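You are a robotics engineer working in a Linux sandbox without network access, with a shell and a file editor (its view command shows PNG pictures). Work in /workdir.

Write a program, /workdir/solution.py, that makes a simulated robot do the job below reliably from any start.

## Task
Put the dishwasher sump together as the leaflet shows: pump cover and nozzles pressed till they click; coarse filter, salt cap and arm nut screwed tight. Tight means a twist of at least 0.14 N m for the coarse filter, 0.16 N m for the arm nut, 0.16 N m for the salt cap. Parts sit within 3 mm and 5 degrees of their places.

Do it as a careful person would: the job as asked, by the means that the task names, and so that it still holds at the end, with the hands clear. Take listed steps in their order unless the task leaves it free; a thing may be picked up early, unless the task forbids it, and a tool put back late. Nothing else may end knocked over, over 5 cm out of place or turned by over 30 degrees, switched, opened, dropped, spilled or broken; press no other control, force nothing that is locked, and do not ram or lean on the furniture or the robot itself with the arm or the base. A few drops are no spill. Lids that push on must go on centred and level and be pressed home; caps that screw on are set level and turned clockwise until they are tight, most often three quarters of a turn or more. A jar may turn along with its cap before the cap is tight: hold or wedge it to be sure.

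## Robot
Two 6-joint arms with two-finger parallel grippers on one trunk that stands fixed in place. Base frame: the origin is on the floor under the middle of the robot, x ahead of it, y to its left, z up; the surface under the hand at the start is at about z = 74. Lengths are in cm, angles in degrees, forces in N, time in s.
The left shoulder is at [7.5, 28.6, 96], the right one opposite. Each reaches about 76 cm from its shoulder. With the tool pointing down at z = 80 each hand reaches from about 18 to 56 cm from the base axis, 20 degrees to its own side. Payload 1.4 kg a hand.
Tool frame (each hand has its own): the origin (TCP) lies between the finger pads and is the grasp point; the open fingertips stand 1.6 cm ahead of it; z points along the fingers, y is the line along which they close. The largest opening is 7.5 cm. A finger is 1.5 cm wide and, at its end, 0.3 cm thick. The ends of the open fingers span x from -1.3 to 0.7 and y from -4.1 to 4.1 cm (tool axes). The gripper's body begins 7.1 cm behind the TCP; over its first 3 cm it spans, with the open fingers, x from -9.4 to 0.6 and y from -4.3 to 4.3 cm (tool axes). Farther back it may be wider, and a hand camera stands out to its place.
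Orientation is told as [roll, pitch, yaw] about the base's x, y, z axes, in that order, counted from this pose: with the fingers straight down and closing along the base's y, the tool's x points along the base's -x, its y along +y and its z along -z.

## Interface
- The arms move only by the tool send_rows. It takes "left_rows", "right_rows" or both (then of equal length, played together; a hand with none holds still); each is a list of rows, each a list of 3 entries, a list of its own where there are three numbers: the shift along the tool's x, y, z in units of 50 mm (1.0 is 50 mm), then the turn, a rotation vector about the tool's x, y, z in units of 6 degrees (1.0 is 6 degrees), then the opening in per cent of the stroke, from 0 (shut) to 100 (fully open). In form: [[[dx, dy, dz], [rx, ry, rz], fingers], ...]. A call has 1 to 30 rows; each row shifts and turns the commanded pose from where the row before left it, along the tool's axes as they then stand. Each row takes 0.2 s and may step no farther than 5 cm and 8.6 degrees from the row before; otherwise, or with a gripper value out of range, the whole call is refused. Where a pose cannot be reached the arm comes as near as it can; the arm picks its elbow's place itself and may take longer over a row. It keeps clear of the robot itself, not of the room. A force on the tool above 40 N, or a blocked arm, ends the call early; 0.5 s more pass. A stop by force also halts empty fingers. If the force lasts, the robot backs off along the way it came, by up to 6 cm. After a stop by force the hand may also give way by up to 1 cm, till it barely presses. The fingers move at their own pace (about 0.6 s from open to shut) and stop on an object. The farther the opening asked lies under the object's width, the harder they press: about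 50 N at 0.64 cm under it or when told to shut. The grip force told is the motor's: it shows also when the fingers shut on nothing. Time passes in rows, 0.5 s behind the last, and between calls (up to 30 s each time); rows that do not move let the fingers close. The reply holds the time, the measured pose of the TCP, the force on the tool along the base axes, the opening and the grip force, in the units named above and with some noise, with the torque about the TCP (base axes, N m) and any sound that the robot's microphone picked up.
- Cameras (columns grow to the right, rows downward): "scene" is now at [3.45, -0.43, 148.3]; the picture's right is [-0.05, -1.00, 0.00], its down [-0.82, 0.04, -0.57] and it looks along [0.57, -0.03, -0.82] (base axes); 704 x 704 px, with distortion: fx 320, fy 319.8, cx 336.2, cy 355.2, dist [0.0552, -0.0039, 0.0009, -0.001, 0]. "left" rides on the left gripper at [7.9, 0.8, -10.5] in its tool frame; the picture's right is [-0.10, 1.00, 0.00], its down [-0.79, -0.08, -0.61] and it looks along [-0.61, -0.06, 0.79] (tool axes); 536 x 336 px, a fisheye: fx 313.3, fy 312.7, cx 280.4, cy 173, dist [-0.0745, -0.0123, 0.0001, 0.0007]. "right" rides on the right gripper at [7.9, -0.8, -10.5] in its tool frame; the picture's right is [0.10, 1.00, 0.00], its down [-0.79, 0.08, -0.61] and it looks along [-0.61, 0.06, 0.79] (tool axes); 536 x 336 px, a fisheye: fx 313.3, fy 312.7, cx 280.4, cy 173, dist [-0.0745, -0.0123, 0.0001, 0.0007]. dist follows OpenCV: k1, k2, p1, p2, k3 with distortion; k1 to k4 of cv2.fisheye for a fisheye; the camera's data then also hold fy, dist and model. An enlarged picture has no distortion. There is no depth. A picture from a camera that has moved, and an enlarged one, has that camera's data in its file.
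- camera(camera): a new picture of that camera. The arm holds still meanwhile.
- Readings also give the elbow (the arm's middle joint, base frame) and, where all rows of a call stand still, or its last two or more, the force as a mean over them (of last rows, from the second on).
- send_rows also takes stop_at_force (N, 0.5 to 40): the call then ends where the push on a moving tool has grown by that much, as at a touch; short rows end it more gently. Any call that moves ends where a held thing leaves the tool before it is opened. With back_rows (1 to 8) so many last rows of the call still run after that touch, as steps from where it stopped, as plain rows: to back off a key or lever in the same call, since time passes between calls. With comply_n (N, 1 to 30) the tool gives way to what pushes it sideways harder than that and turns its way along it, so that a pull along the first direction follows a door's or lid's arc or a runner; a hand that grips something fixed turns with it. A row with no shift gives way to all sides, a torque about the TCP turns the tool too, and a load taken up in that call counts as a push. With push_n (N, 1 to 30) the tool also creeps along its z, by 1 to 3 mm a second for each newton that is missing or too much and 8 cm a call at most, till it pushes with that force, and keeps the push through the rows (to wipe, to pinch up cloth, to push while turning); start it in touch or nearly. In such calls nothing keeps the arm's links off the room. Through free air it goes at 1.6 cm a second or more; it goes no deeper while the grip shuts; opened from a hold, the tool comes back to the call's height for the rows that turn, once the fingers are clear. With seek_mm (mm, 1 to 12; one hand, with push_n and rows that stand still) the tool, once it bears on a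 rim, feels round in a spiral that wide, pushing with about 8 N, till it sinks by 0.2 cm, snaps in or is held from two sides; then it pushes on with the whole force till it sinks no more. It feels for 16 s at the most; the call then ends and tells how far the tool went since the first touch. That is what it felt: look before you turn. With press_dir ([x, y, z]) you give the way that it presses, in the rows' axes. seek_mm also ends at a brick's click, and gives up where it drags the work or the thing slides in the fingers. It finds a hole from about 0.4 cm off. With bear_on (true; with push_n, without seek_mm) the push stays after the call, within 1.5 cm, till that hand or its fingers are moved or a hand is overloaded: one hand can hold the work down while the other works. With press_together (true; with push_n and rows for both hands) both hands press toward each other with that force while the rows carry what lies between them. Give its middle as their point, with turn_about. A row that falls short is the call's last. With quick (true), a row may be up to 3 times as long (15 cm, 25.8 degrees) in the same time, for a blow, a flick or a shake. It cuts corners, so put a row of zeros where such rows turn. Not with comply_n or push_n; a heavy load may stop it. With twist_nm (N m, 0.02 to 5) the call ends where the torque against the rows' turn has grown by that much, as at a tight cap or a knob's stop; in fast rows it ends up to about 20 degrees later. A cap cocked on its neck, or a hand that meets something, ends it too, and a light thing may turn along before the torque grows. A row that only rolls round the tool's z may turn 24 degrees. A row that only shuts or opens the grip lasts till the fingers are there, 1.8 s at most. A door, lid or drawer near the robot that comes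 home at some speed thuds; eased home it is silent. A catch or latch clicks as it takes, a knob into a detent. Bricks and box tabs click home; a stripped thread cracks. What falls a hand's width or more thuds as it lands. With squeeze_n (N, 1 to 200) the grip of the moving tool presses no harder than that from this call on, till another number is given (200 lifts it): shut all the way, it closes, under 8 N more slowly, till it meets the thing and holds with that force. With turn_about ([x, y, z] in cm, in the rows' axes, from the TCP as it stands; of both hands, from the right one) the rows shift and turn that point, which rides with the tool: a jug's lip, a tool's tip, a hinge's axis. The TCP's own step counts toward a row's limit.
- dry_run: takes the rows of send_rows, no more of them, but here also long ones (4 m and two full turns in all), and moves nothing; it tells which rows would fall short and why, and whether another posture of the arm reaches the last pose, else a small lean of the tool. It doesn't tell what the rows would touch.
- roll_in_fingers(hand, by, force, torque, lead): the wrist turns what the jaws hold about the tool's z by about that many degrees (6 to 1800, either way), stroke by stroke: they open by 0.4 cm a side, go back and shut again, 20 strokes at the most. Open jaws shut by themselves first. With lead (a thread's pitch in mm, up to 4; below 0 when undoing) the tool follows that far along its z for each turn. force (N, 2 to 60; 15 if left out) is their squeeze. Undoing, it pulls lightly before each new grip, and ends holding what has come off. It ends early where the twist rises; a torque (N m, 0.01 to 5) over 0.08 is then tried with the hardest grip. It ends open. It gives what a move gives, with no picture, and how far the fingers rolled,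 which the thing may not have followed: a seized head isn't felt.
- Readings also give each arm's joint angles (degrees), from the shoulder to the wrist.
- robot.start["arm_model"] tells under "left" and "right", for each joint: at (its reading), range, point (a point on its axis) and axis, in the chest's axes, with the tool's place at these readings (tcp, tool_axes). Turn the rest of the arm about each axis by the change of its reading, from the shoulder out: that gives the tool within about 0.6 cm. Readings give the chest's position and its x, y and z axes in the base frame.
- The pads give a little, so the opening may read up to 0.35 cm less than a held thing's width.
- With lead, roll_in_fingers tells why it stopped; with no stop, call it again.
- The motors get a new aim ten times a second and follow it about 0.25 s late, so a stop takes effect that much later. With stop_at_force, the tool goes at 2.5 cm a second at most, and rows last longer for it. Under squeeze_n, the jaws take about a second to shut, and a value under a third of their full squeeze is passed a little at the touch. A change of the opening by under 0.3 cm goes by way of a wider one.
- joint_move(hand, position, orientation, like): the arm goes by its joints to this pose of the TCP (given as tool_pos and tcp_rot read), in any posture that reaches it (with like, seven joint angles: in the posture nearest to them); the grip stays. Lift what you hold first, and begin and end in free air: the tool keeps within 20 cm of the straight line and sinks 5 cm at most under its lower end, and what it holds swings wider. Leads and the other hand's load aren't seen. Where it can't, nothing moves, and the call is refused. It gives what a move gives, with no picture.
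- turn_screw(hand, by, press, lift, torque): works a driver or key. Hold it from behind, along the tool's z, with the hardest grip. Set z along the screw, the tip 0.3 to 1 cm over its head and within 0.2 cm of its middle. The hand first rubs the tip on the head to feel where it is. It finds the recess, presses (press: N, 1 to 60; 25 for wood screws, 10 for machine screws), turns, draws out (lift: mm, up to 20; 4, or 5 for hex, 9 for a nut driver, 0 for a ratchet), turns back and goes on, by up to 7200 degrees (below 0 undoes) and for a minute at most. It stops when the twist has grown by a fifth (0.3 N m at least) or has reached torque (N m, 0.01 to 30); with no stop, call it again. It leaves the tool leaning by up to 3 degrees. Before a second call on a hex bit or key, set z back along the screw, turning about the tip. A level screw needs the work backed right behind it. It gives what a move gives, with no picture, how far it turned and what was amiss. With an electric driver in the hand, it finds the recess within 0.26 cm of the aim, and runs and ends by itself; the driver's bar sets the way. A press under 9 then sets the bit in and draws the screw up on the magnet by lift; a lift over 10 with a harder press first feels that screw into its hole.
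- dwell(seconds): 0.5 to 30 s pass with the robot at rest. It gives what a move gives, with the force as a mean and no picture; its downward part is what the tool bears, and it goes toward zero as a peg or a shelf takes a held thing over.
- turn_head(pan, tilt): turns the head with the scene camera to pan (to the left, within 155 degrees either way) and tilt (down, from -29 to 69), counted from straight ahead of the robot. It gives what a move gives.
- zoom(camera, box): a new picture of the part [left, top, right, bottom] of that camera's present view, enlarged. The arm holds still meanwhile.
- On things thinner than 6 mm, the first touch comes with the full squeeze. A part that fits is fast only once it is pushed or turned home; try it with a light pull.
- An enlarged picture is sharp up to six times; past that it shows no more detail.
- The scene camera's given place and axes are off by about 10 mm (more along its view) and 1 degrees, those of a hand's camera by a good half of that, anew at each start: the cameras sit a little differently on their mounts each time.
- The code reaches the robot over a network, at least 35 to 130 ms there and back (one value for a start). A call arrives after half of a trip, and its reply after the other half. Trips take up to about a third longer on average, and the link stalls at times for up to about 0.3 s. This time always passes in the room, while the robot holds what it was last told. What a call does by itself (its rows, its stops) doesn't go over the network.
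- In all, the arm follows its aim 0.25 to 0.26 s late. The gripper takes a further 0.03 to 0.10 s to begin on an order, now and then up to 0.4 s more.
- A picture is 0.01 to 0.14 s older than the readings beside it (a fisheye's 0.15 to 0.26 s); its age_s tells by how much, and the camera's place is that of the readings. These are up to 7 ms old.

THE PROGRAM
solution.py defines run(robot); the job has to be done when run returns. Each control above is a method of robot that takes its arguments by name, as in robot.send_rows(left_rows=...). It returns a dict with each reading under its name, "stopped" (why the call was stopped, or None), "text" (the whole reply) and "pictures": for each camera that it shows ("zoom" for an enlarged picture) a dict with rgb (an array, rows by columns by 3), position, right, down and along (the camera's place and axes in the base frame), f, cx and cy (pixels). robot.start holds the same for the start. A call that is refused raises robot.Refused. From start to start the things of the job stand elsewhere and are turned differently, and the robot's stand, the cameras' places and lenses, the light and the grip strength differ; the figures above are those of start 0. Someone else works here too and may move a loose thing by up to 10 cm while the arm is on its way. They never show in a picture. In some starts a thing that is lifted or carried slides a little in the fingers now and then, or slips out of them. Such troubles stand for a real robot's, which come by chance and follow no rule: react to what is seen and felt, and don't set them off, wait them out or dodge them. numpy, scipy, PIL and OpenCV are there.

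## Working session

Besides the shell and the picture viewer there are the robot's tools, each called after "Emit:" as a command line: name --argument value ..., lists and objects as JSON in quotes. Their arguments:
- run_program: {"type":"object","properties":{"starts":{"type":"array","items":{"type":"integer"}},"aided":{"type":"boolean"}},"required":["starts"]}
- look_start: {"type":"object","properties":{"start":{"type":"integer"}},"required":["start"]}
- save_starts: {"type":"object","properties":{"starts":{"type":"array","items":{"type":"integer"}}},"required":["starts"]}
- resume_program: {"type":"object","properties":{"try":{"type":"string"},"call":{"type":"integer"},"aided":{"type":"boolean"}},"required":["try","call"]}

Start 0 reads:
time_s: 0.0
left_tool_pos: [26.27, 7.12, 101.6]
left_tcp_rot: [-0.3, 0.2, -0.3]
left_ft_force: [-0.2, 0.3, 0.0]
left_ft_torque: [0.0, -0.01, -0.01]
left_gripper_width: 7.51
left_finger_force: 0.1
left_joint angles: [42.7, 14.8, 0.0, 79.6, 85.5, 89.7, 42.4]
left_elbow: [12.4, 24.09, 121.47]
right_tool_pos: [22.32, -50.06, 101.48]
right_tcp_rot: [-0.8, 0.0, -0.1]
right_ft_force: [-0.6, 0.3, -0.3]
right_ft_torque: [-0.01, 0.01, 0.02]
right_gripper_width: 7.51
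right_finger_force: 0.0
right_joint angles: [-43.8, 3.5, 0.0, 93.1, 82.9, 90.6, -43.6]
right_elbow: [8.6, -32.48, 122.41]
chest position: [-0.01, -0.01, 96.0]
chest axes: [[1.0, 0.0, 0.0], [0.0, 1.0, 0.0], [0.0, 0.0, 1.0]]
head pan, tilt: [-3.0, 55.1]
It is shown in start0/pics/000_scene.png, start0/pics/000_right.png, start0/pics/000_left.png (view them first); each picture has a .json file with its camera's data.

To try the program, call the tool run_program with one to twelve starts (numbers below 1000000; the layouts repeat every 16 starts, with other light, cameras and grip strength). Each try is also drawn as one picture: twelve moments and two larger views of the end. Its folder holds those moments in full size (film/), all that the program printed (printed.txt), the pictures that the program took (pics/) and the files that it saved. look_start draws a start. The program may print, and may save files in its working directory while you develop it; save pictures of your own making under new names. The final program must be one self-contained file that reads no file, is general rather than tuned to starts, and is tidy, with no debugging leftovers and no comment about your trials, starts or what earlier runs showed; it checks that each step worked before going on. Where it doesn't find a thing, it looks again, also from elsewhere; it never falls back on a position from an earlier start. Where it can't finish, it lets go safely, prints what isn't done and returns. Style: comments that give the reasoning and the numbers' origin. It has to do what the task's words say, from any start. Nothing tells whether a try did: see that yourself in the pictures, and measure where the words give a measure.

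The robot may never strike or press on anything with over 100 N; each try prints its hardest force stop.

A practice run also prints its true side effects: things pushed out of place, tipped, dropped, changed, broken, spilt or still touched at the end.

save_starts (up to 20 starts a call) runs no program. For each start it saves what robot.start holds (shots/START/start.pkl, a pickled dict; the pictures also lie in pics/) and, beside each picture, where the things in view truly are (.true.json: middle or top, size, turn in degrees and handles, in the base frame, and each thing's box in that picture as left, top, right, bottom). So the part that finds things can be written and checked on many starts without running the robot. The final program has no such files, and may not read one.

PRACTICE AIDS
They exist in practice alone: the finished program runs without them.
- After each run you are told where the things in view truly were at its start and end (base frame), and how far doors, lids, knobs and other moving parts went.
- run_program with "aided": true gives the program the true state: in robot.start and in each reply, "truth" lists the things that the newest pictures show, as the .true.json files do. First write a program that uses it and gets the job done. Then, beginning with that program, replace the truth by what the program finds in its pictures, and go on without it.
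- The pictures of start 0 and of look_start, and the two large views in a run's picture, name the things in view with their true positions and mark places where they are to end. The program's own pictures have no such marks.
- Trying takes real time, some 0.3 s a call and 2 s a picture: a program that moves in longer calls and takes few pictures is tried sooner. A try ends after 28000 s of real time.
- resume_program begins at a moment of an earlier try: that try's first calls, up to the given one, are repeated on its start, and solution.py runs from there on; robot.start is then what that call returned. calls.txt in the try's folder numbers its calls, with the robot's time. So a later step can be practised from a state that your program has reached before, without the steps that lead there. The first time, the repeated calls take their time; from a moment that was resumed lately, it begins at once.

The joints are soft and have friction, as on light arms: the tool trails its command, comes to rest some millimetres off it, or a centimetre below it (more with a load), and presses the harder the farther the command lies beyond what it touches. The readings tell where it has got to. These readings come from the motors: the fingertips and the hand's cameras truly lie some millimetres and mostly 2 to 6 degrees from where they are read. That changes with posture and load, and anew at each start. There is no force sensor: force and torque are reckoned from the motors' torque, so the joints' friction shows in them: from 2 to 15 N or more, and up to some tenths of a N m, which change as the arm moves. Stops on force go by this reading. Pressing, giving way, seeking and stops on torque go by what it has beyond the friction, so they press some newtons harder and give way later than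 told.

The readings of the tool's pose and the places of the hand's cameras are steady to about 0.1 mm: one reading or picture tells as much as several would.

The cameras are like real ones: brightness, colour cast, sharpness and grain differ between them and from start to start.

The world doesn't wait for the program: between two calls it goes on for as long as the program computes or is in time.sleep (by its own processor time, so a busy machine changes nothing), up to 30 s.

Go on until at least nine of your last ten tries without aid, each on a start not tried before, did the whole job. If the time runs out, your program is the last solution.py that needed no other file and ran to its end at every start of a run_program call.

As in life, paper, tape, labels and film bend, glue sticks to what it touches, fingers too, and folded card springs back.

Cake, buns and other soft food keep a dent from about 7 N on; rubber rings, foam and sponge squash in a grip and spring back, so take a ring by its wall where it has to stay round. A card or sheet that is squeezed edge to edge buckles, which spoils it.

```bash
cd /workdir; ls -laR . | head -50; cat start0/pics/*.json; nproc; free -g; python3 -c "import cv2, numpy, scipy; print(cv2.__version__, numpy.__version__, scipy.__version__)"
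```

```text
.:
total 16
drwxr-xr-x  4 agent agent 4096 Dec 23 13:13 .
drwxr-xr-x 22 root  root  4096 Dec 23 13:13 ..
drwxr-xr-x  2 agent agent 4096 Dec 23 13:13 pics
drwxr-xr-x  3 agent agent 4096 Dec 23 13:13 start0

./pics:
total 8
drwxr-xr-x 2 agent agent 4096 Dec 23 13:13 .
drwxr-xr-x 4 agent agent 4096 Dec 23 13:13 ..

./start0:
total 12
drwxr-xr-x 3 agent agent 4096 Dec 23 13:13 .
drwxr-xr-x 4 agent agent 4096 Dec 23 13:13 ..
drwxr-xr-x 2 agent agent 4096 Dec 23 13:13 pics

./start0/pics:
total 1132
drwxr-xr-x 2 agent agent   4096 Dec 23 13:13 .
drwxr-xr-x 3 agent agent   4096 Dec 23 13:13 ..
-rw-r--r-- 1 agent agent    274 Jan  1  1970 000_left.json
-rw-r--r-- 1 agent agent 255266 Jan  1  1970 000_left.png
-rw-r--r-- 1 agent agent    272 Jan  1  1970 000_right.json
-rw-r--r-- 1 agent agent 203826 Jan  1  1970 000_right.png
-rw-r--r-- 1 agent agent    273 Jan  1  1970 000_scene.json
-rw-r--r-- 1 agent agent 672135 Jan  1  1970 000_scene.png
{"position": [18.35, 8.07, 112.12], "right": [0.1014, 0.9949, -0.0045], "down": [0.7886, -0.0777, 0.6101], "along": [0.6066, -0.0655, -0.7923], "f": 313.3, "cx": 280.4, "cy": 173.0, "fy": 312.7, "dist": [-0.0745, -0.0123, 0.0001, 0.0007], "model": "fisheye", "age_s": 0.191}{"position": [14.4, -50.7, 111.99], "right": [-0.096, 0.9953, -0.0127], "down": [0.7872, 0.0837, 0.6109], "along": [0.6091, 0.0487, -0.7916], "f": 313.3, "cx": 280.4, "cy": 173.0, "fy": 312.7, "dist": [-0.0745, -0.0123, 0.0001, 0.0007], "model": "fisheye", "age_s": 0.195}{"position": [3.45, -0.43, 148.3], "right": [-0.0528, -0.9986, 0.0], "down": [-0.8192, 0.0433, -0.5719], "along": [0.5711, -0.0302, -0.8204], "f": 320.0, "cx": 336.2, "cy": 355.2, "fy": 319.8, "dist": [0.0552, -0.0039, 0.0009, -0.001, 0], "model": "radial", "age_s": 0.112}2
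               total        used        free      shared  buff/cache   available
Mem:               3           0           3           0           0           3
Swap:              0           0           0
4.12.0 2.3.5 1.16.1
```

View /workdir/start0/pics/000_scene.png

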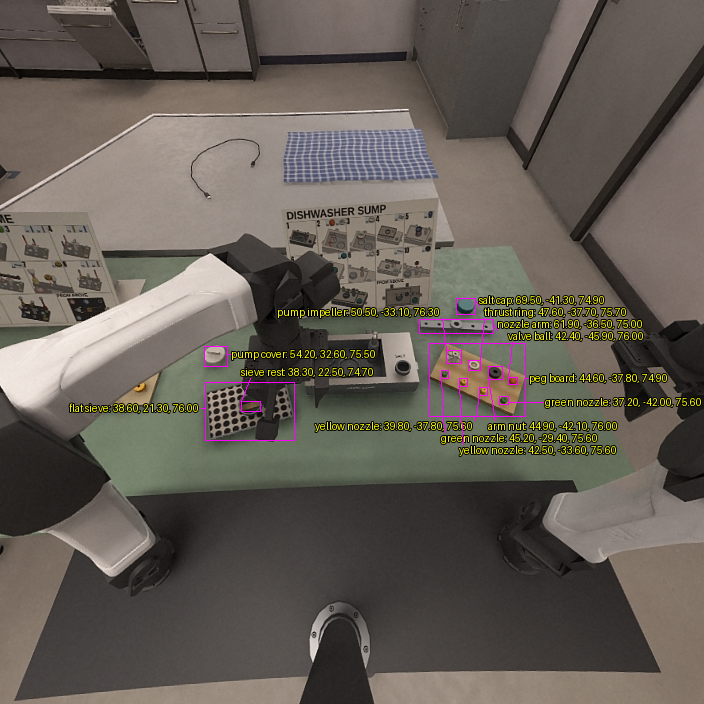

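View /workdir/start0/pics/000_right.png

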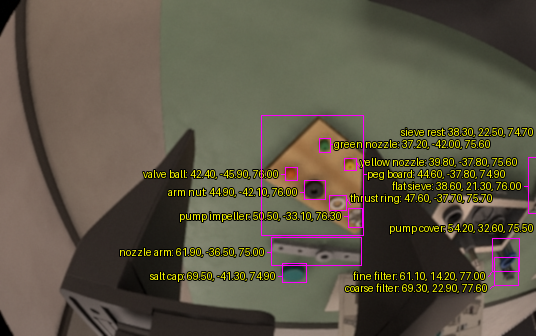

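View /workdir/start0/pics/000_left.png

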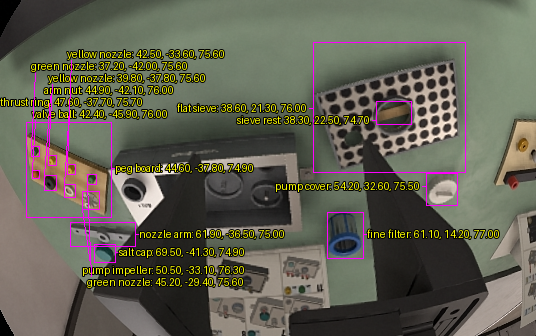

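Emit:
save_starts --starts '[0,1,2,3,4,5,6,7,8,9,10,11,12,13,14,15]'

```text
shots/0: start.pkl, pics/000_scene.true.json, pics/000_right.true.json, pics/000_left.true.json
shots/1: start.pkl, pics/000_scene.true.json, pics/000_right.true.json, pics/000_left.true.json
shots/2: start.pkl, pics/000_scene.true.json, pics/000_right.true.json, pics/000_left.true.json
shots/3: start.pkl, pics/000_scene.true.json, pics/000_right.true.json, pics/000_left.true.json
shots/4: start.pkl, pics/000_scene.true.json, pics/000_right.true.json, pics/000_left.true.json
shots/5: start.pkl, pics/000_scene.true.json, pics/000_right.true.json, pics/000_left.true.json
shots/6: start.pkl, pics/000_scene.true.json, pics/000_right.true.json, pics/000_left.true.json
shots/7: start.pkl, pics/000_scene.true.json, pics/000_right.true.json, pics/000_left.true.json
shots/8: start.pkl, pics/000_scene.true.json, pics/000_right.true.json, pics/000_left.true.json
shots/9: start.pkl, pics/000_scene.true.json, pics/000_right.true.json, pics/000_left.true.json
shots/10: start.pkl, pics/000_scene.true.json, pics/000_right.true.json, pics/000_left.true.json
shots/11: start.pkl, pics/000_scene.true.json, pics/000_right.true.json, pics/000_left.true.json
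shots/12: start.pkl, pics/000_scene.true.json, pics/000_right.true.json, pics/000_left.true.json
shots/13: start.pkl, pics/000_scene.true.json, pics/000_right.true.json, pics/000_left.true.json
shots/14: start.pkl, pics/000_scene.true.json, pics/000_right.true.json, pics/000_left.true.json
shots/15: start.pkl, pics/000_scene.true.json, pics/000_right.true.json, pics/000_left.true.json
```

```bash
cd /workdir; ls -R shots | head -40; cat shots/0/pics/*scene*.true.json; python3 -c "
import pickle
d=pickle.load(open('shots/0/start.pkl','rb'))
for k,v in d.items():
    if k!='pictures': print(k,':',v)
for k,v in d['pictures'].items():
    print(k,{a:(b if a!='rgb' else b.shape) for a,b in v.items()})
"
```

```text
shots:
0
1
10
11
12
13
14
15
2
3
4
5
6
7
8
9

shots/0:
pics
start.pkl

shots/0/pics:
000_left.json
000_left.png
000_left.true.json
000_right.json
000_right.png
000_right.true.json
000_scene.json
000_scene.png
000_scene.true.json

shots/1:
pics
start.pkl

shots/1/pics:
000_left.json
000_left.png
{"time_s": 0.0, "things": [{"name": "pump impeller", "centre": [50.5, -33.1, 76.3], "size": [3.6, 3.6, 2.0], "yaw": -122.0, "tilt": 0, "foot_top_z": [75.3, 77.3], "box": [446, 350, 461, 363]}, {"name": "valve ball", "centre": [42.4, -45.9, 76.0], "size": [1.8, 1.8, 1.8], "yaw": -32.0, "tilt": 0, "foot_top_z": [75.1, 76.9], "box": [508, 377, 517, 384]}, {"name": "flat sieve", "centre": [38.6, 21.3, 76.0], "size": [20.2, 13.2, 1.2], "yaw": -75.0, "tilt": 0, "foot_top_z": [75.4, 76.6], "box": [205, 382, 294, 440]}, {"name": "fine filter", "centre": [61.1, 14.2, 77.0], "size": [5.7, 5.6, 6.0], "yaw": -69.0, "tilt": 0, "foot_top_z": [74.0, 80.0]}, {"name": "thrust ring", "centre": [47.6, -37.7, 75.7], "size": [2.6, 2.5, 0.8], "yaw": -122.0, "tilt": 0, "foot_top_z": [75.3, 76.1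], "box": [468, 360, 480, 370]}, {"name": "nozzle arm", "centre": [61.9, -36.5, 75.0], "size": [20.4, 3.2, 2.0], "yaw": -97.0, "tilt": 0, "foot_top_z": [74.0, 76.0], "box": [419, 319, 493, 333]}, {"name": "pump cover", "centre": [54.2, 32.6, 75.5], "size": [5.8, 5.8, 3.1], "yaw": -100.0, "tilt": 0, "foot_top_z": [74.0, 77.1], "box": [204, 346, 227, 366]}, {"name": "coarse filter", "centre": [69.3, 22.9, 77.6], "size": [4.8, 4.8, 7.3], "yaw": -91.0, "tilt": 0, "foot_top_z": [74.0, 81.3]}, {"name": "arm nut", "centre": [44.9, -42.1, 76.0], "size": [3.0, 3.0, 1.5], "yaw": -122.0, "tilt": 0, "foot_top_z": [75.3, 76.8], "box": [488, 366, 502, 379]}, {"name": "yellow nozzle", "centre": [39.8, -37.8, 75.6], "size": [1.5, 1.5, 2.0], "yaw": -122.0, "tilt": 0, "foot_top_z": [74.6, 76.6], "box": [479, 387, 487, 395]}, {"name": "green nozzle", "centre": [45.2, -29.4, 75.6], "size": [1.5, 1.5, 2.0], "yaw": -122.0, "tilt": 0, "foot_top_z": [74.6, 76.6], "box": [441, 370, 448, 378]}, {"name": "green nozzle", "centre": [37.2, -42.0, 75.6], "size": [1.5, 1.5, 2.0], "yaw": -122.0, "tilt": 0, "foot_top_z": [74.6, 76.6], "box": [499, 396, 508, 404]}, {"name": "yellow nozzle", "centre": [42.5, -33.6, 75.6], "size": [1.5, 1.5, 2.0], "yaw": -122.0, "tilt": 0, "foot_top_z": [74.6, 76.6], "box": [459, 378, 467, 386]}, {"name": "salt cap", "centre": [69.5, -41.3, 74.9], "size": [4.9, 4.9, 1.8], "yaw": -96.0, "tilt": 0, "foot_top_z": [74.0, 75.8], "box": [456, 298, 475, 314]}, {"name": "sieve rest", "centre": [38.3, 22.5, 74.7], "size": [11.5, 10.0, 1.4], "yaw": -75.0, "tilt": 0, "foot_top_z": [74.0, 75.4], "box": [241, 401, 260, 411]}, {"name": "peg board", "centre": [44.6, -37.8, 74.9], "size": [21.0, 12.4, 1.9], "yaw": -122.0, "tilt": 0, "foot_top_z": [74.0, 75.9], "box": [429, 343, 525, 416]}]}stopped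 : None
text : time_s: 0.0
left_tool_pos: [26.27, 7.12, 101.6]
left_tcp_rot: [-0.3, 0.2, -0.3]
left_ft_force: [-0.2, 0.3, 0.0]
left_ft_torque: [0.0, -0.01, -0.01]
left_gripper_width: 7.51
left_finger_force: 0.1
left_joint angles: [42.7, 14.8, 0.0, 79.6, 85.5, 89.7, 42.4]
left_elbow: [12.4, 24.09, 121.47]
right_tool_pos: [22.32, -50.06, 101.48]
right_tcp_rot: [-0.8, 0.0, -0.1]
right_ft_force: [-0.6, 0.3, -0.3]
right_ft_torque: [-0.01, 0.01, 0.02]
right_gripper_width: 7.51
right_finger_force: 0.0
right_joint angles: [-43.8, 3.5, 0.0, 93.1, 82.9, 90.6, -43.6]
right_elbow: [8.6, -32.48, 122.41]
chest position: [-0.01, -0.01, 96.0]
chest axes: [[1.0, 0.0, 0.0], [0.0, 1.0, 0.0], [0.0, 0.0, 1.0]]
head pan, tilt: [-3.0, 55.1]
time_s : 0.0
left_tool_pos : [26.27, 7.12, 101.6]
left_tcp_rot : [-0.3, 0.2, -0.3]
left_ft_force : [-0.2, 0.3, 0.0]
left_ft_torque : [0.0, -0.01, -0.01]
left_gripper_width : 7.51
left_finger_force : 0.1
left_joint angles : [42.7, 14.8, 0.0, 79.6, 85.5, 89.7, 42.4]
left_elbow : [12.4, 24.09, 121.47]
right_tool_pos : [22.32, -50.06, 101.48]
right_tcp_rot : [-0.8, 0.0, -0.1]
right_ft_force : [-0.6, 0.3, -0.3]
right_ft_torque : [-0.01, 0.01, 0.02]
right_gripper_width : 7.51
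right_finger_force : 0.0
right_joint angles : [-43.8, 3.5, 0.0, 93.1, 82.9, 90.6, -43.6]
right_elbow : [8.6, -32.48, 122.41]
chest position : [-0.01, -0.01, 96.0]
chest axes : [[1.0, 0.0, 0.0], [0.0, 1.0, 0.0], [0.0, 0.0, 1.0]]
head pan, tilt : [-3.0, 55.1]
arm_model : {'left': {'at': [42.71, 14.78, 0.0, 79.64, 85.5, 89.69, 42.45], 'range': [[-148.0, 173.0], [-88.0, 118.0], [0.0, 0.0], [2.0, 175.0], [-88.0, 88.0], [2.0, 178.0], [-118.0, 118.0]], 'point': [[6.0, 30.0, -4.09], [7.47, 28.64, 0.0], [7.47, 28.64, 0.0], [12.42, 24.07, 25.53], [30.7, 7.19, 29.62], [33.62, 4.51, 22.23], [30.7, 7.17, 18.69]], 'axis': [[0.0, 0.0, -1.0], [0.6783, 0.7348, 0.0], [0.0, 0.0, 0.0], [0.6783, 0.7348, 0.0], [0.6783, 0.7348, 0.0], [0.7348, -0.6783, 0.0014], [0.0027, 0.0049, 1.0]], 'slides': [False, False, False, False, False, False, False], 'tcp': [26.27, 7.12, 5.6], 'tool_axes': [[-1.0, 0.0046, 0.0026], [0.0046, 1.0, -0.0049], [-0.0027, -0.0049, -1.0]]}, 'right': {'at': [-43.79, 3.48, 0.0, 93.09, 82.89, 90.56, -43.65], 'range': [[-148.0, 173.0], [-88.0, 118.0], [0.0, 0.0], [2.0, 175.0], [-88.0, 88.0], [2.0, 178.0], [-118.0, 118.0]], 'point': [[6.0, -30.0, -4.09], [7.45, -31.38, 0.0], [7.45, -31.38, 0.0], [8.6, -32.49, 26.35], [26.67, -49.81, 29.51], [29.57, -52.59, 22.14], [26.72, -49.91, 18.58]], 'axis': [[0.0, 0.0, 1.0], [0.692, 0.7219, 0.0], [0.0, 0.0, 0.0], [0.692, 0.7219, 0.0], [0.692, 0.7219, 0.0], [-0.7219, 0.692, -0.0094], [0.0001, -0.0136, -0.9999]], 'slides': [False, False, False, False, False, False, False], 'tcp': [22.32, -50.08, 5.48], 'tool_axes': [[-1.0, 0.0025, -0.0001], [0.0025, 0.9999, -0.0136], [0.0001, -0.0136, -0.9999]]}}
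scene {'position': array([  3.45,  -0.43, 148.3 ]), 'right': array([-0.0528, -0.9986,  0.    ]), 'down': array([-0.8192,  0.0433, -0.5719]), 'along': array([ 0.5711, -0.0302, -0.8204]), 'f': 320.0, 'cx': 336.2, 'cy': 355.2, 'fy': 319.8, 'dist': array([ 0.0552, -0.0039,  0.0009, -0.001 ,  0.    ]), 'model': 'radial', 'age_s': 0.112, 'rgb': (704, 704, 3)}
right {'position': array([ 14.4 , -50.7 , 111.99]), 'right': array([-0.096 ,  0.9953, -0.0127]), 'down': array([0.7872, 0.0837, 0.6109]), 'along': array([ 0.6091,  0.0487, -0.7916]), 'f': 313.3, 'cx': 280.4, 'cy': 173.0, 'fy': 312.7, 'dist': array([-0.0745, -0.0123,  0.0001,  0.0007]), 'model': 'fisheye', 'age_s': 0.195, 'rgb': (336, 536, 3)}
left {'position': array([ 18.35,   8.07, 112.12]), 'right': array([ 0.1014,  0.9949, -0.0045]), 'down': array([ 0.7886, -0.0777,  0.6101]), 'along': array([ 0.6066, -0.0655, -0.7923]), 'f': 313.3, 'cx': 280.4, 'cy': 173.0, 'fy': 312.7, 'dist': array([-0.0745, -0.0123,  0.0001,  0.0007]), 'model': 'fisheye', 'age_s': 0.191, 'rgb': (336, 536, 3)}
```

```bash
cd /workdir; mkdir -p tmp; python3 -c "
import cv2, numpy as np
for k in range(2):
    ims=[cv2.resize(cv2.imread(f'shots/{i}/pics/000_scene.png')[170:520,40:664],None,fx=1.25,fy=1.25) for i in range(8*k,8*k+8)]
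    cv2.imwrite(f'tmp/all{k}.png',np.vstack([np.hstack(ims[2*j:2*j+2]) for j in range(4)]))
import json,glob
for i in range(16):
    T={}
    for f in glob.glob(f'shots/{i}/pics/*.true.json'):
        for t in json.load(open(f))['things']:
            T[(t['name'],tuple(t.get('centre',t.get('top',[]))))]=t
    print(i,'; '.join(f\"{k[0]} {k[1][0]},{k[1][1]} {t['yaw']:.0f}\" for k,t in sorted(T.items())))
"

```

```text
0 arm nut 44.9,-42.1 -122; coarse filter 69.3,22.9 -91; fine filter 61.1,14.2 -69; flat sieve 38.6,21.3 -75; green nozzle 37.2,-42.0 -122; green nozzle 45.2,-29.4 -122; nozzle arm 61.9,-36.5 -97; peg board 44.6,-37.8 -122; pump cover 54.2,32.6 -100; pump impeller 50.5,-33.1 -122; salt cap 69.5,-41.3 -96; sieve rest 38.3,22.5 -75; thrust ring 47.6,-37.7 -122; valve ball 42.4,-45.9 -32; yellow nozzle 39.8,-37.8 -122; yellow nozzle 42.5,-33.6 -122
1 arm nut 44.4,-36.3 -54; brass thumb nut 44.5,49.5 -90; coarse filter 56.9,19.6 -60; fine filter 56.9,11.4 -103; flat sieve 39.1,18.4 -80; green nozzle 32.7,-31.3 -54; green nozzle 41.5,-43.4 -54; nozzle arm 60.3,-36.1 -68; peg board 40.4,-35.0 -54; pump cover 60.2,35.3 -88; pump impeller 38.2,-27.7 -54; salt cap 69.7,-50.4 -90; thrust ring 41.3,-32.1 -54; valve ball 47.1,-40.0 36; yellow nozzle 35.7,-35.3 -54; yellow nozzle 38.6,-39.4 -54
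2 arm nut 45.3,-39.1 -79; coarse filter 54.9,24.0 -107; fine filter 59.8,13.2 -102; flat sieve 38.2,21.5 -74; green nozzle 36.7,-29.7 -79; green nozzle 39.7,-44.4 -79; nozzle arm 62.8,-28.2 -83; peg board 42.1,-36.2 -79; pump cover 65.8,32.4 -64; pump impeller 43.2,-28.7 -79; salt cap 63.0,-54.1 -65; sieve rest 37.9,22.7 -74; thrust ring 44.2,-34.0 -79; valve ball 46.2,-43.6 11; yellow nozzle 37.7,-34.6 -79; yellow nozzle 38.7,-39.5 -79
3 arm nut 39.3,-40.9 -84; coarse filter 56.6,23.4 -72; fine filter 60.7,15.3 -93; flat sieve 38.2,20.3 -104; green nozzle 31.8,-30.7 -84; green nozzle 33.3,-45.7 -84; nozzle arm 64.8,-34.7 -86; peg board 36.5,-37.8 -84; pump cover 73.0,21.4 -105; pump impeller 38.3,-30.4 -84; salt cap 66.6,-51.8 -72; sieve rest 38.5,21.5 -104; thrust ring 38.8,-35.8 -84; valve ball 39.8,-45.5 6; yellow nozzle 32.3,-35.7 -84; yellow nozzle 32.8,-40.7 -84
4 arm nut 42.4,-42.3 -90; coarse filter 50.7,13.7 -110; fine filter 61.3,12.1 -90; flat sieve 37.3,24.5 -101; green nozzle 35.9,-46.3 -90; green nozzle 36.0,-31.3 -90; nozzle arm 60.9,-32.0 -118; peg board 39.9,-38.9 -90; pump cover 58.4,25.0 -103; pump impeller 42.5,-31.7 -90; salt cap 67.2,-49.1 -68; sieve rest 37.6,25.7 -101; thrust ring 42.5,-37.1 -90; valve ball 42.4,-46.9 0; yellow nozzle 35.9,-41.3 -90; yellow nozzle 36.0,-36.3 -90
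5 arm nut 48.0,-42.8 -57; coarse filter 70.5,15.8 -114; fine filter 56.8,11.6 -102; flat sieve 39.5,25.2 -58; green nozzle 36.6,-37.1 -57; green nozzle 44.8,-49.7 -57; nozzle arm 59.9,-36.6 -92; peg board 44.0,-41.3 -57; pump cover 74.9,29.5 -105; pump impeller 42.2,-33.9 -57; salt cap 67.5,-49.0 -124; sieve rest 38.8,26.2 -58; thrust ring 45.2,-38.4 -57; valve ball 50.5,-46.6 33; yellow nozzle 39.3,-41.3 -57; yellow nozzle 42.0,-45.5 -57
6 arm nut 40.4,-40.6 -92; coarse filter 51.2,19.1 -51; fine filter 61.8,12.8 -58; flat sieve 34.9,10.5 -107; green nozzle 33.7,-44.4 -92; green nozzle 34.3,-29.4 -92; nozzle arm 56.3,-35.6 -123; peg board 38.0,-37.1 -92; pump cover 59.2,21.7 -86; pump impeller 40.8,-30.0 -92; salt cap 63.5,-54.0 -82; sieve rest 35.2,11.7 -107; thrust ring 40.6,-35.4 -92; valve ball 40.2,-45.2 -2; yellow nozzle 33.9,-39.4 -92; yellow nozzle 34.1,-34.4 -92
7 arm nut 42.4,-42.9 -101; coarse filter 56.4,23.1 -126; fine filter 64.7,9.9 -61; flat sieve 41.9,24.2 -98; green nozzle 35.2,-45.7 -101; green nozzle 38.1,-31.0 -101; nozzle arm 62.3,-32.5 -98; peg board 40.6,-39.1 -101; pump cover 59.8,31.8 -108; pump impeller 44.4,-32.5 -101; salt cap 65.0,-50.3 -100; sieve rest 42.0,25.5 -98; thrust ring 43.4,-37.8 -101; valve ball 41.5,-47.5 -11; yellow nozzle 36.2,-40.8 -101; yellow nozzle 37.1,-35.9 -101
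8 arm nut 37.8,-44.0 -122; coarse filter 57.3,14.9 -124; fine filter 66.8,13.3 -110; flat sieve 44.6,19.8 -88; green nozzle 30.1,-44.0 -122; green nozzle 38.2,-31.3 -122; nozzle arm 60.9,-25.6 -91; peg board 37.5,-39.8 -122; pump cover 73.4,22.7 -81; pump impeller 43.5,-35.0 -122; salt cap 69.7,-44.6 -62; sieve rest 44.6,21.1 -88; thrust ring 40.6,-39.6 -122; valve ball 35.4,-47.9 -32; yellow nozzle 32.8,-39.7 -122; yellow nozzle 35.5,-35.5 -122
9 arm nut 40.1,-43.9 -108; coarse filter 58.5,22.8 -81; fine filter 63.0,12.4 -118; flat sieve 39.1,24.9 -97; green nozzle 32.7,-45.8 -108; green nozzle 37.3,-31.6 -108; nozzle arm 61.6,-36.0 -82; peg board 38.8,-39.9 -108; pump cover 68.2,34.1 -80; pump impeller 43.4,-33.8 -108; salt cap 68.6,-50.9 -79; sieve rest 39.3,26.1 -97; thrust ring 41.7,-39.0 -108; valve ball 38.7,-48.3 -18; yellow nozzle 34.2,-41.1 -108; yellow nozzle 35.7,-36.3 -108
10 arm nut 42.7,-40.6 -82; coarse filter 65.1,17.9 -104; fine filter 64.0,10.0 -84; flat sieve 38.2,23.4 -59; green nozzle 34.7,-30.7 -82; green nozzle 36.8,-45.5 -82; nozzle arm 57.4,-34.9 -91; peg board 39.7,-37.5 -82; pump cover 62.3,31.1 -85; pump impeller 41.2,-30.1 -82; salt cap 72.6,-47.6 -106; sieve rest 37.5,24.5 -59; thrust ring 41.9,-35.4 -82; valve ball 43.3,-45.1 8; yellow nozzle 35.4,-35.6 -82; yellow nozzle 36.1,-40.6 -82
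11 arm nut 41.6,-38.3 -53; coarse filter 69.1,23.8 -105; fine filter 62.1,9.1 -93; flat sieve 42.5,22.0 -120; green nozzle 29.9,-33.5 -53; green nozzle 38.9,-45.5 -53; nozzle arm 62.2,-35.5 -103; peg board 37.6,-37.1 -53; pump cover 60.6,28.2 -62; pump impeller 35.2,-29.8 -53; salt cap 51.8,-53.7 -94; sieve rest 43.1,23.1 -120; thrust ring 38.5,-34.1 -53; valve ball 44.4,-42.0 37; yellow nozzle 32.9,-37.5 -53; yellow nozzle 35.9,-41.5 -53
12 arm nut 47.2,-40.7 -113; coarse filter 72.8,12.5 -80; fine filter 59.7,14.9 -58; flat sieve 40.2,26.2 -62; green nozzle 39.6,-41.9 -113; green nozzle 45.5,-28.1 -113; nozzle arm 59.5,-37.0 -90; peg board 46.2,-36.6 -113; pump cover 66.0,28.6 -64; pump impeller 51.4,-31.0 -113; salt cap 69.2,-53.2 -91; sieve rest 39.6,27.3 -62; thrust ring 49.2,-35.9 -113; valve ball 45.4,-44.9 -23; yellow nozzle 41.6,-37.3 -113; yellow nozzle 43.5,-32.7 -113
13 arm nut 44.8,-39.9 -108; coarse filter 52.0,15.1 -89; fine filter 64.2,10.0 -61; flat sieve 38.3,18.9 -81; green nozzle 37.3,-41.8 -108; green nozzle 41.9,-27.5 -108; nozzle arm 62.7,-28.0 -120; peg board 43.4,-35.9 -108; pump cover 56.1,27.6 -109; pump impeller 48.0,-29.8 -108; salt cap 64.1,-45.4 -69; sieve rest 38.2,20.2 -81; thrust ring 46.3,-34.9 -108; valve ball 43.4,-44.3 -18; yellow nozzle 38.8,-37.1 -108; yellow nozzle 40.3,-32.3 -108
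14 arm nut 45.3,-40.0 -53; brass thumb nut 44.5,49.5 -90; coarse filter 65.0,21.2 -101; fine filter 49.4,15.9 -104; flat sieve 37.2,18.1 -92; green nozzle 33.5,-35.2 -53; green nozzle 42.6,-47.2 -53; nozzle arm 56.6,-35.8 -91; pump cover 58.4,30.1 -104; pump impeller 38.9,-31.5 -53; salt cap 58.6,-56.0 -73; sieve rest 37.2,19.4 -92; thrust ring 42.1,-35.8 -53; valve ball 48.1,-43.6 37; yellow nozzle 36.5,-39.2 -53; yellow nozzle 39.6,-43.2 -53
15 arm nut 49.2,-41.5 -80; brass thumb nut 44.5,49.5 -90; coarse filter 59.1,23.6 -130; fine filter 64.8,5.7 -81; flat sieve 37.2,24.2 -86; green nozzle 40.9,-31.9 -80; green nozzle 43.5,-46.6 -80; nozzle arm 57.6,-34.9 -91; pump cover 70.1,26.9 -124; pump impeller 47.4,-31.0 -80; salt cap 73.6,-43.2 -105; sieve rest 37.1,25.4 -86; thrust ring 48.3,-36.3 -80; valve ball 50.0,-46.0 10; yellow nozzle 41.8,-36.8 -80; yellow nozzle 42.6,-41.7 -80
```

View /workdir/tmp/all0.png

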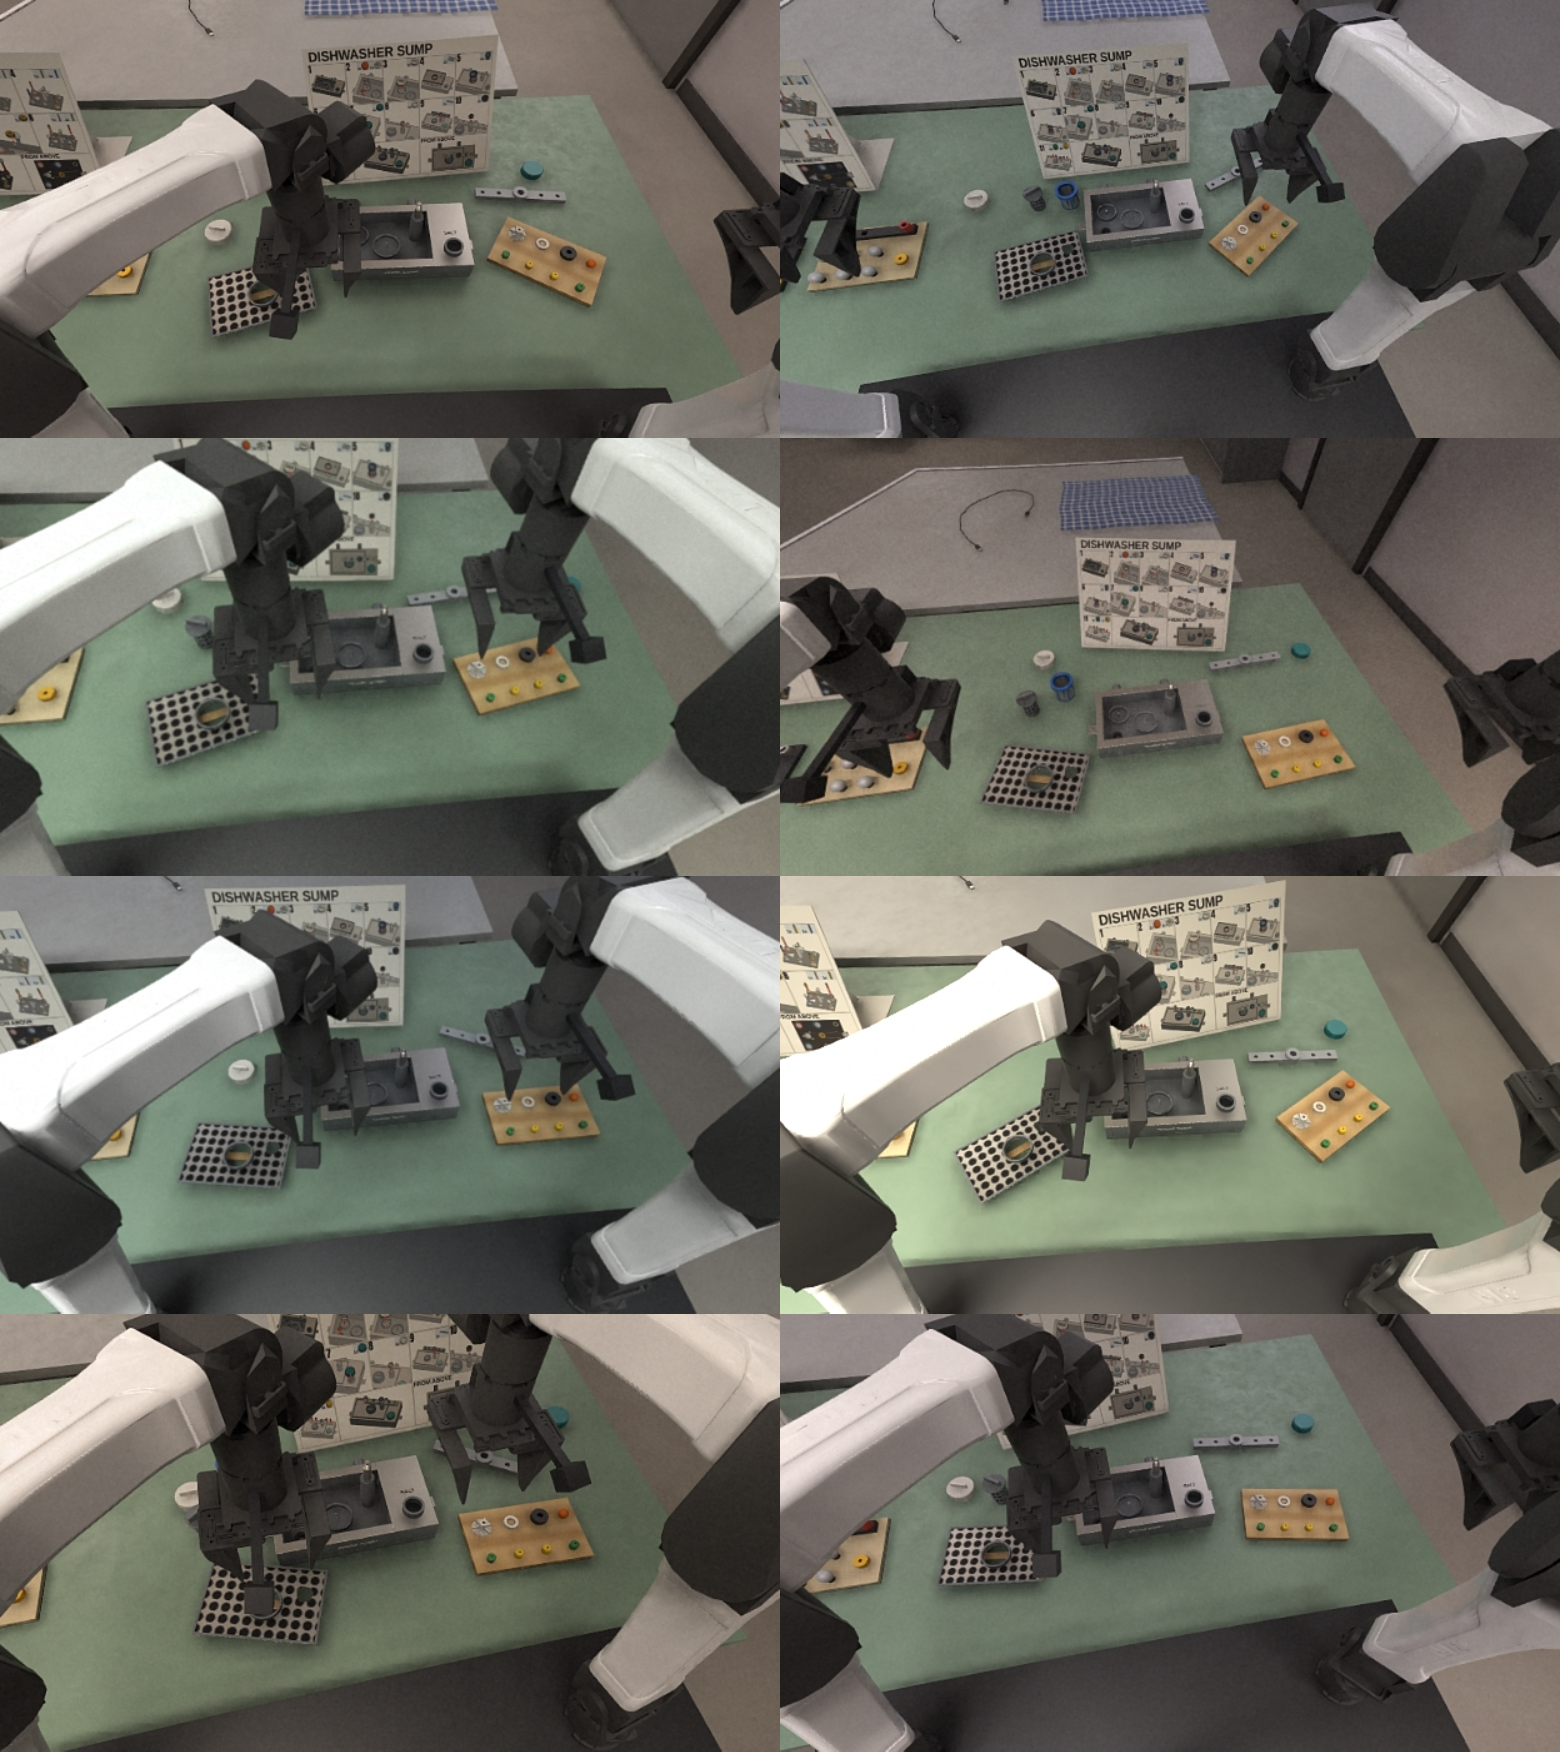

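View /workdir/tmp/all1.png

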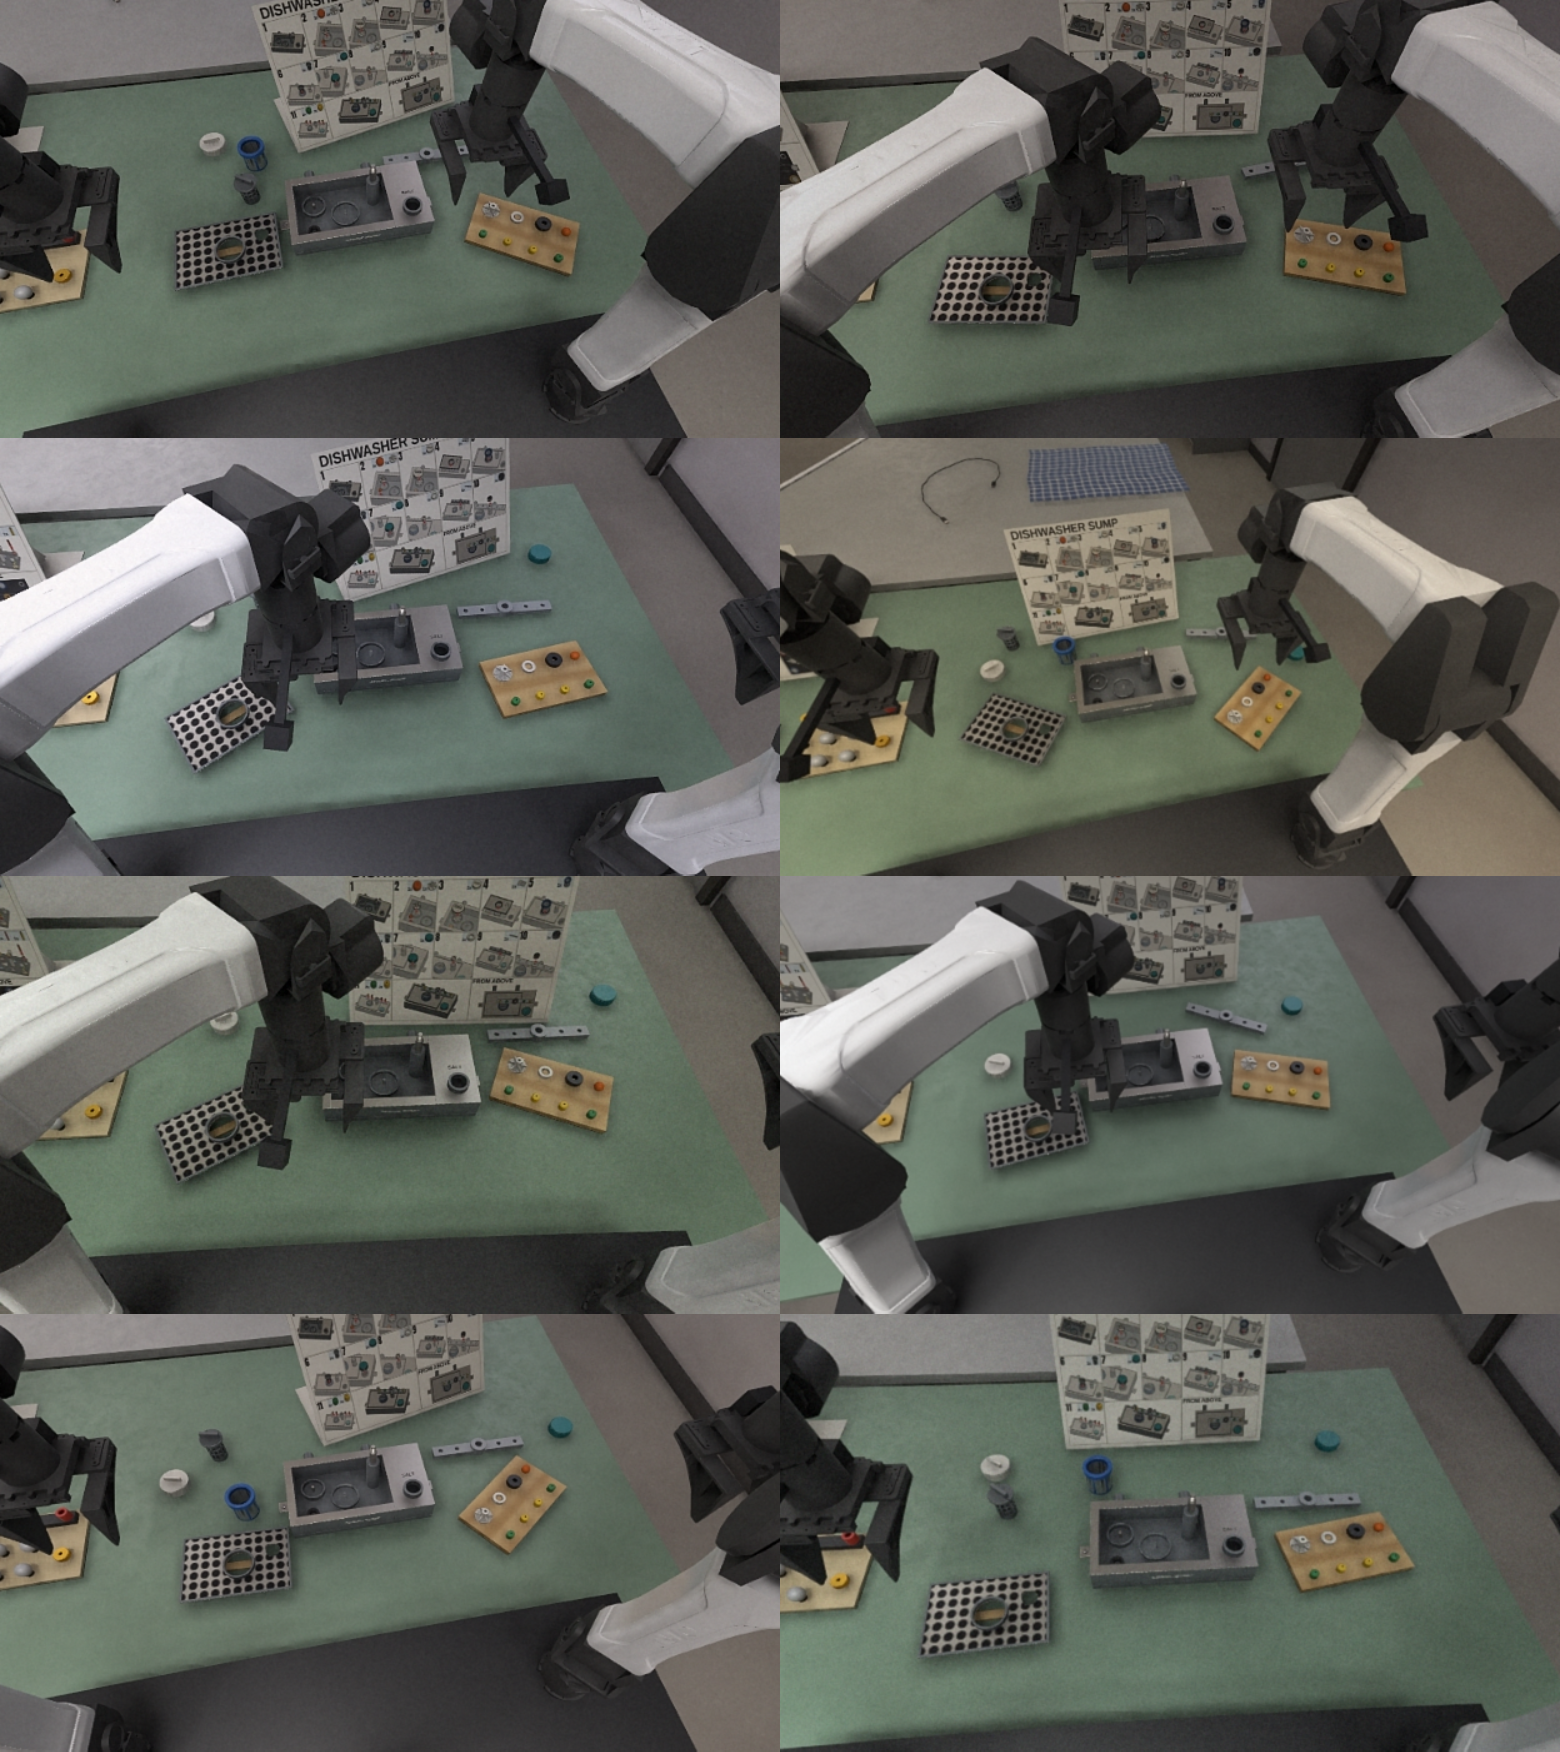

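```bash
cd /workdir; cat > solution.py <<'E'
import cv2, numpy as np
def run(robot):
    boxes={'leaf':[270,240,410,380],'l1':[275,250,345,320],'l2':[338,250,408,320],'l3':[275,283,345,353],'l4':[338,283,408,353],
     'sump':[280,340,400,460],'left':[190,330,310,450],'sieve':[190,390,300,500],'peg':[400,370,510,480],'arm':[375,300,475,400]}
    for k,b in boxes.items():
        r=robot.zoom(camera='scene',box=b)
        p=r['pictures']['zoom']
        print(k,{a:(v if a!='rgb' else v.shape) for a,v in p.items()})
        cv2.imwrite(f'z_{k}.png',p['rgb'][...,::-1])
    print(r['text']); print(r.keys()); print(r.get('truth'))
E
```

```text
(no output)
```

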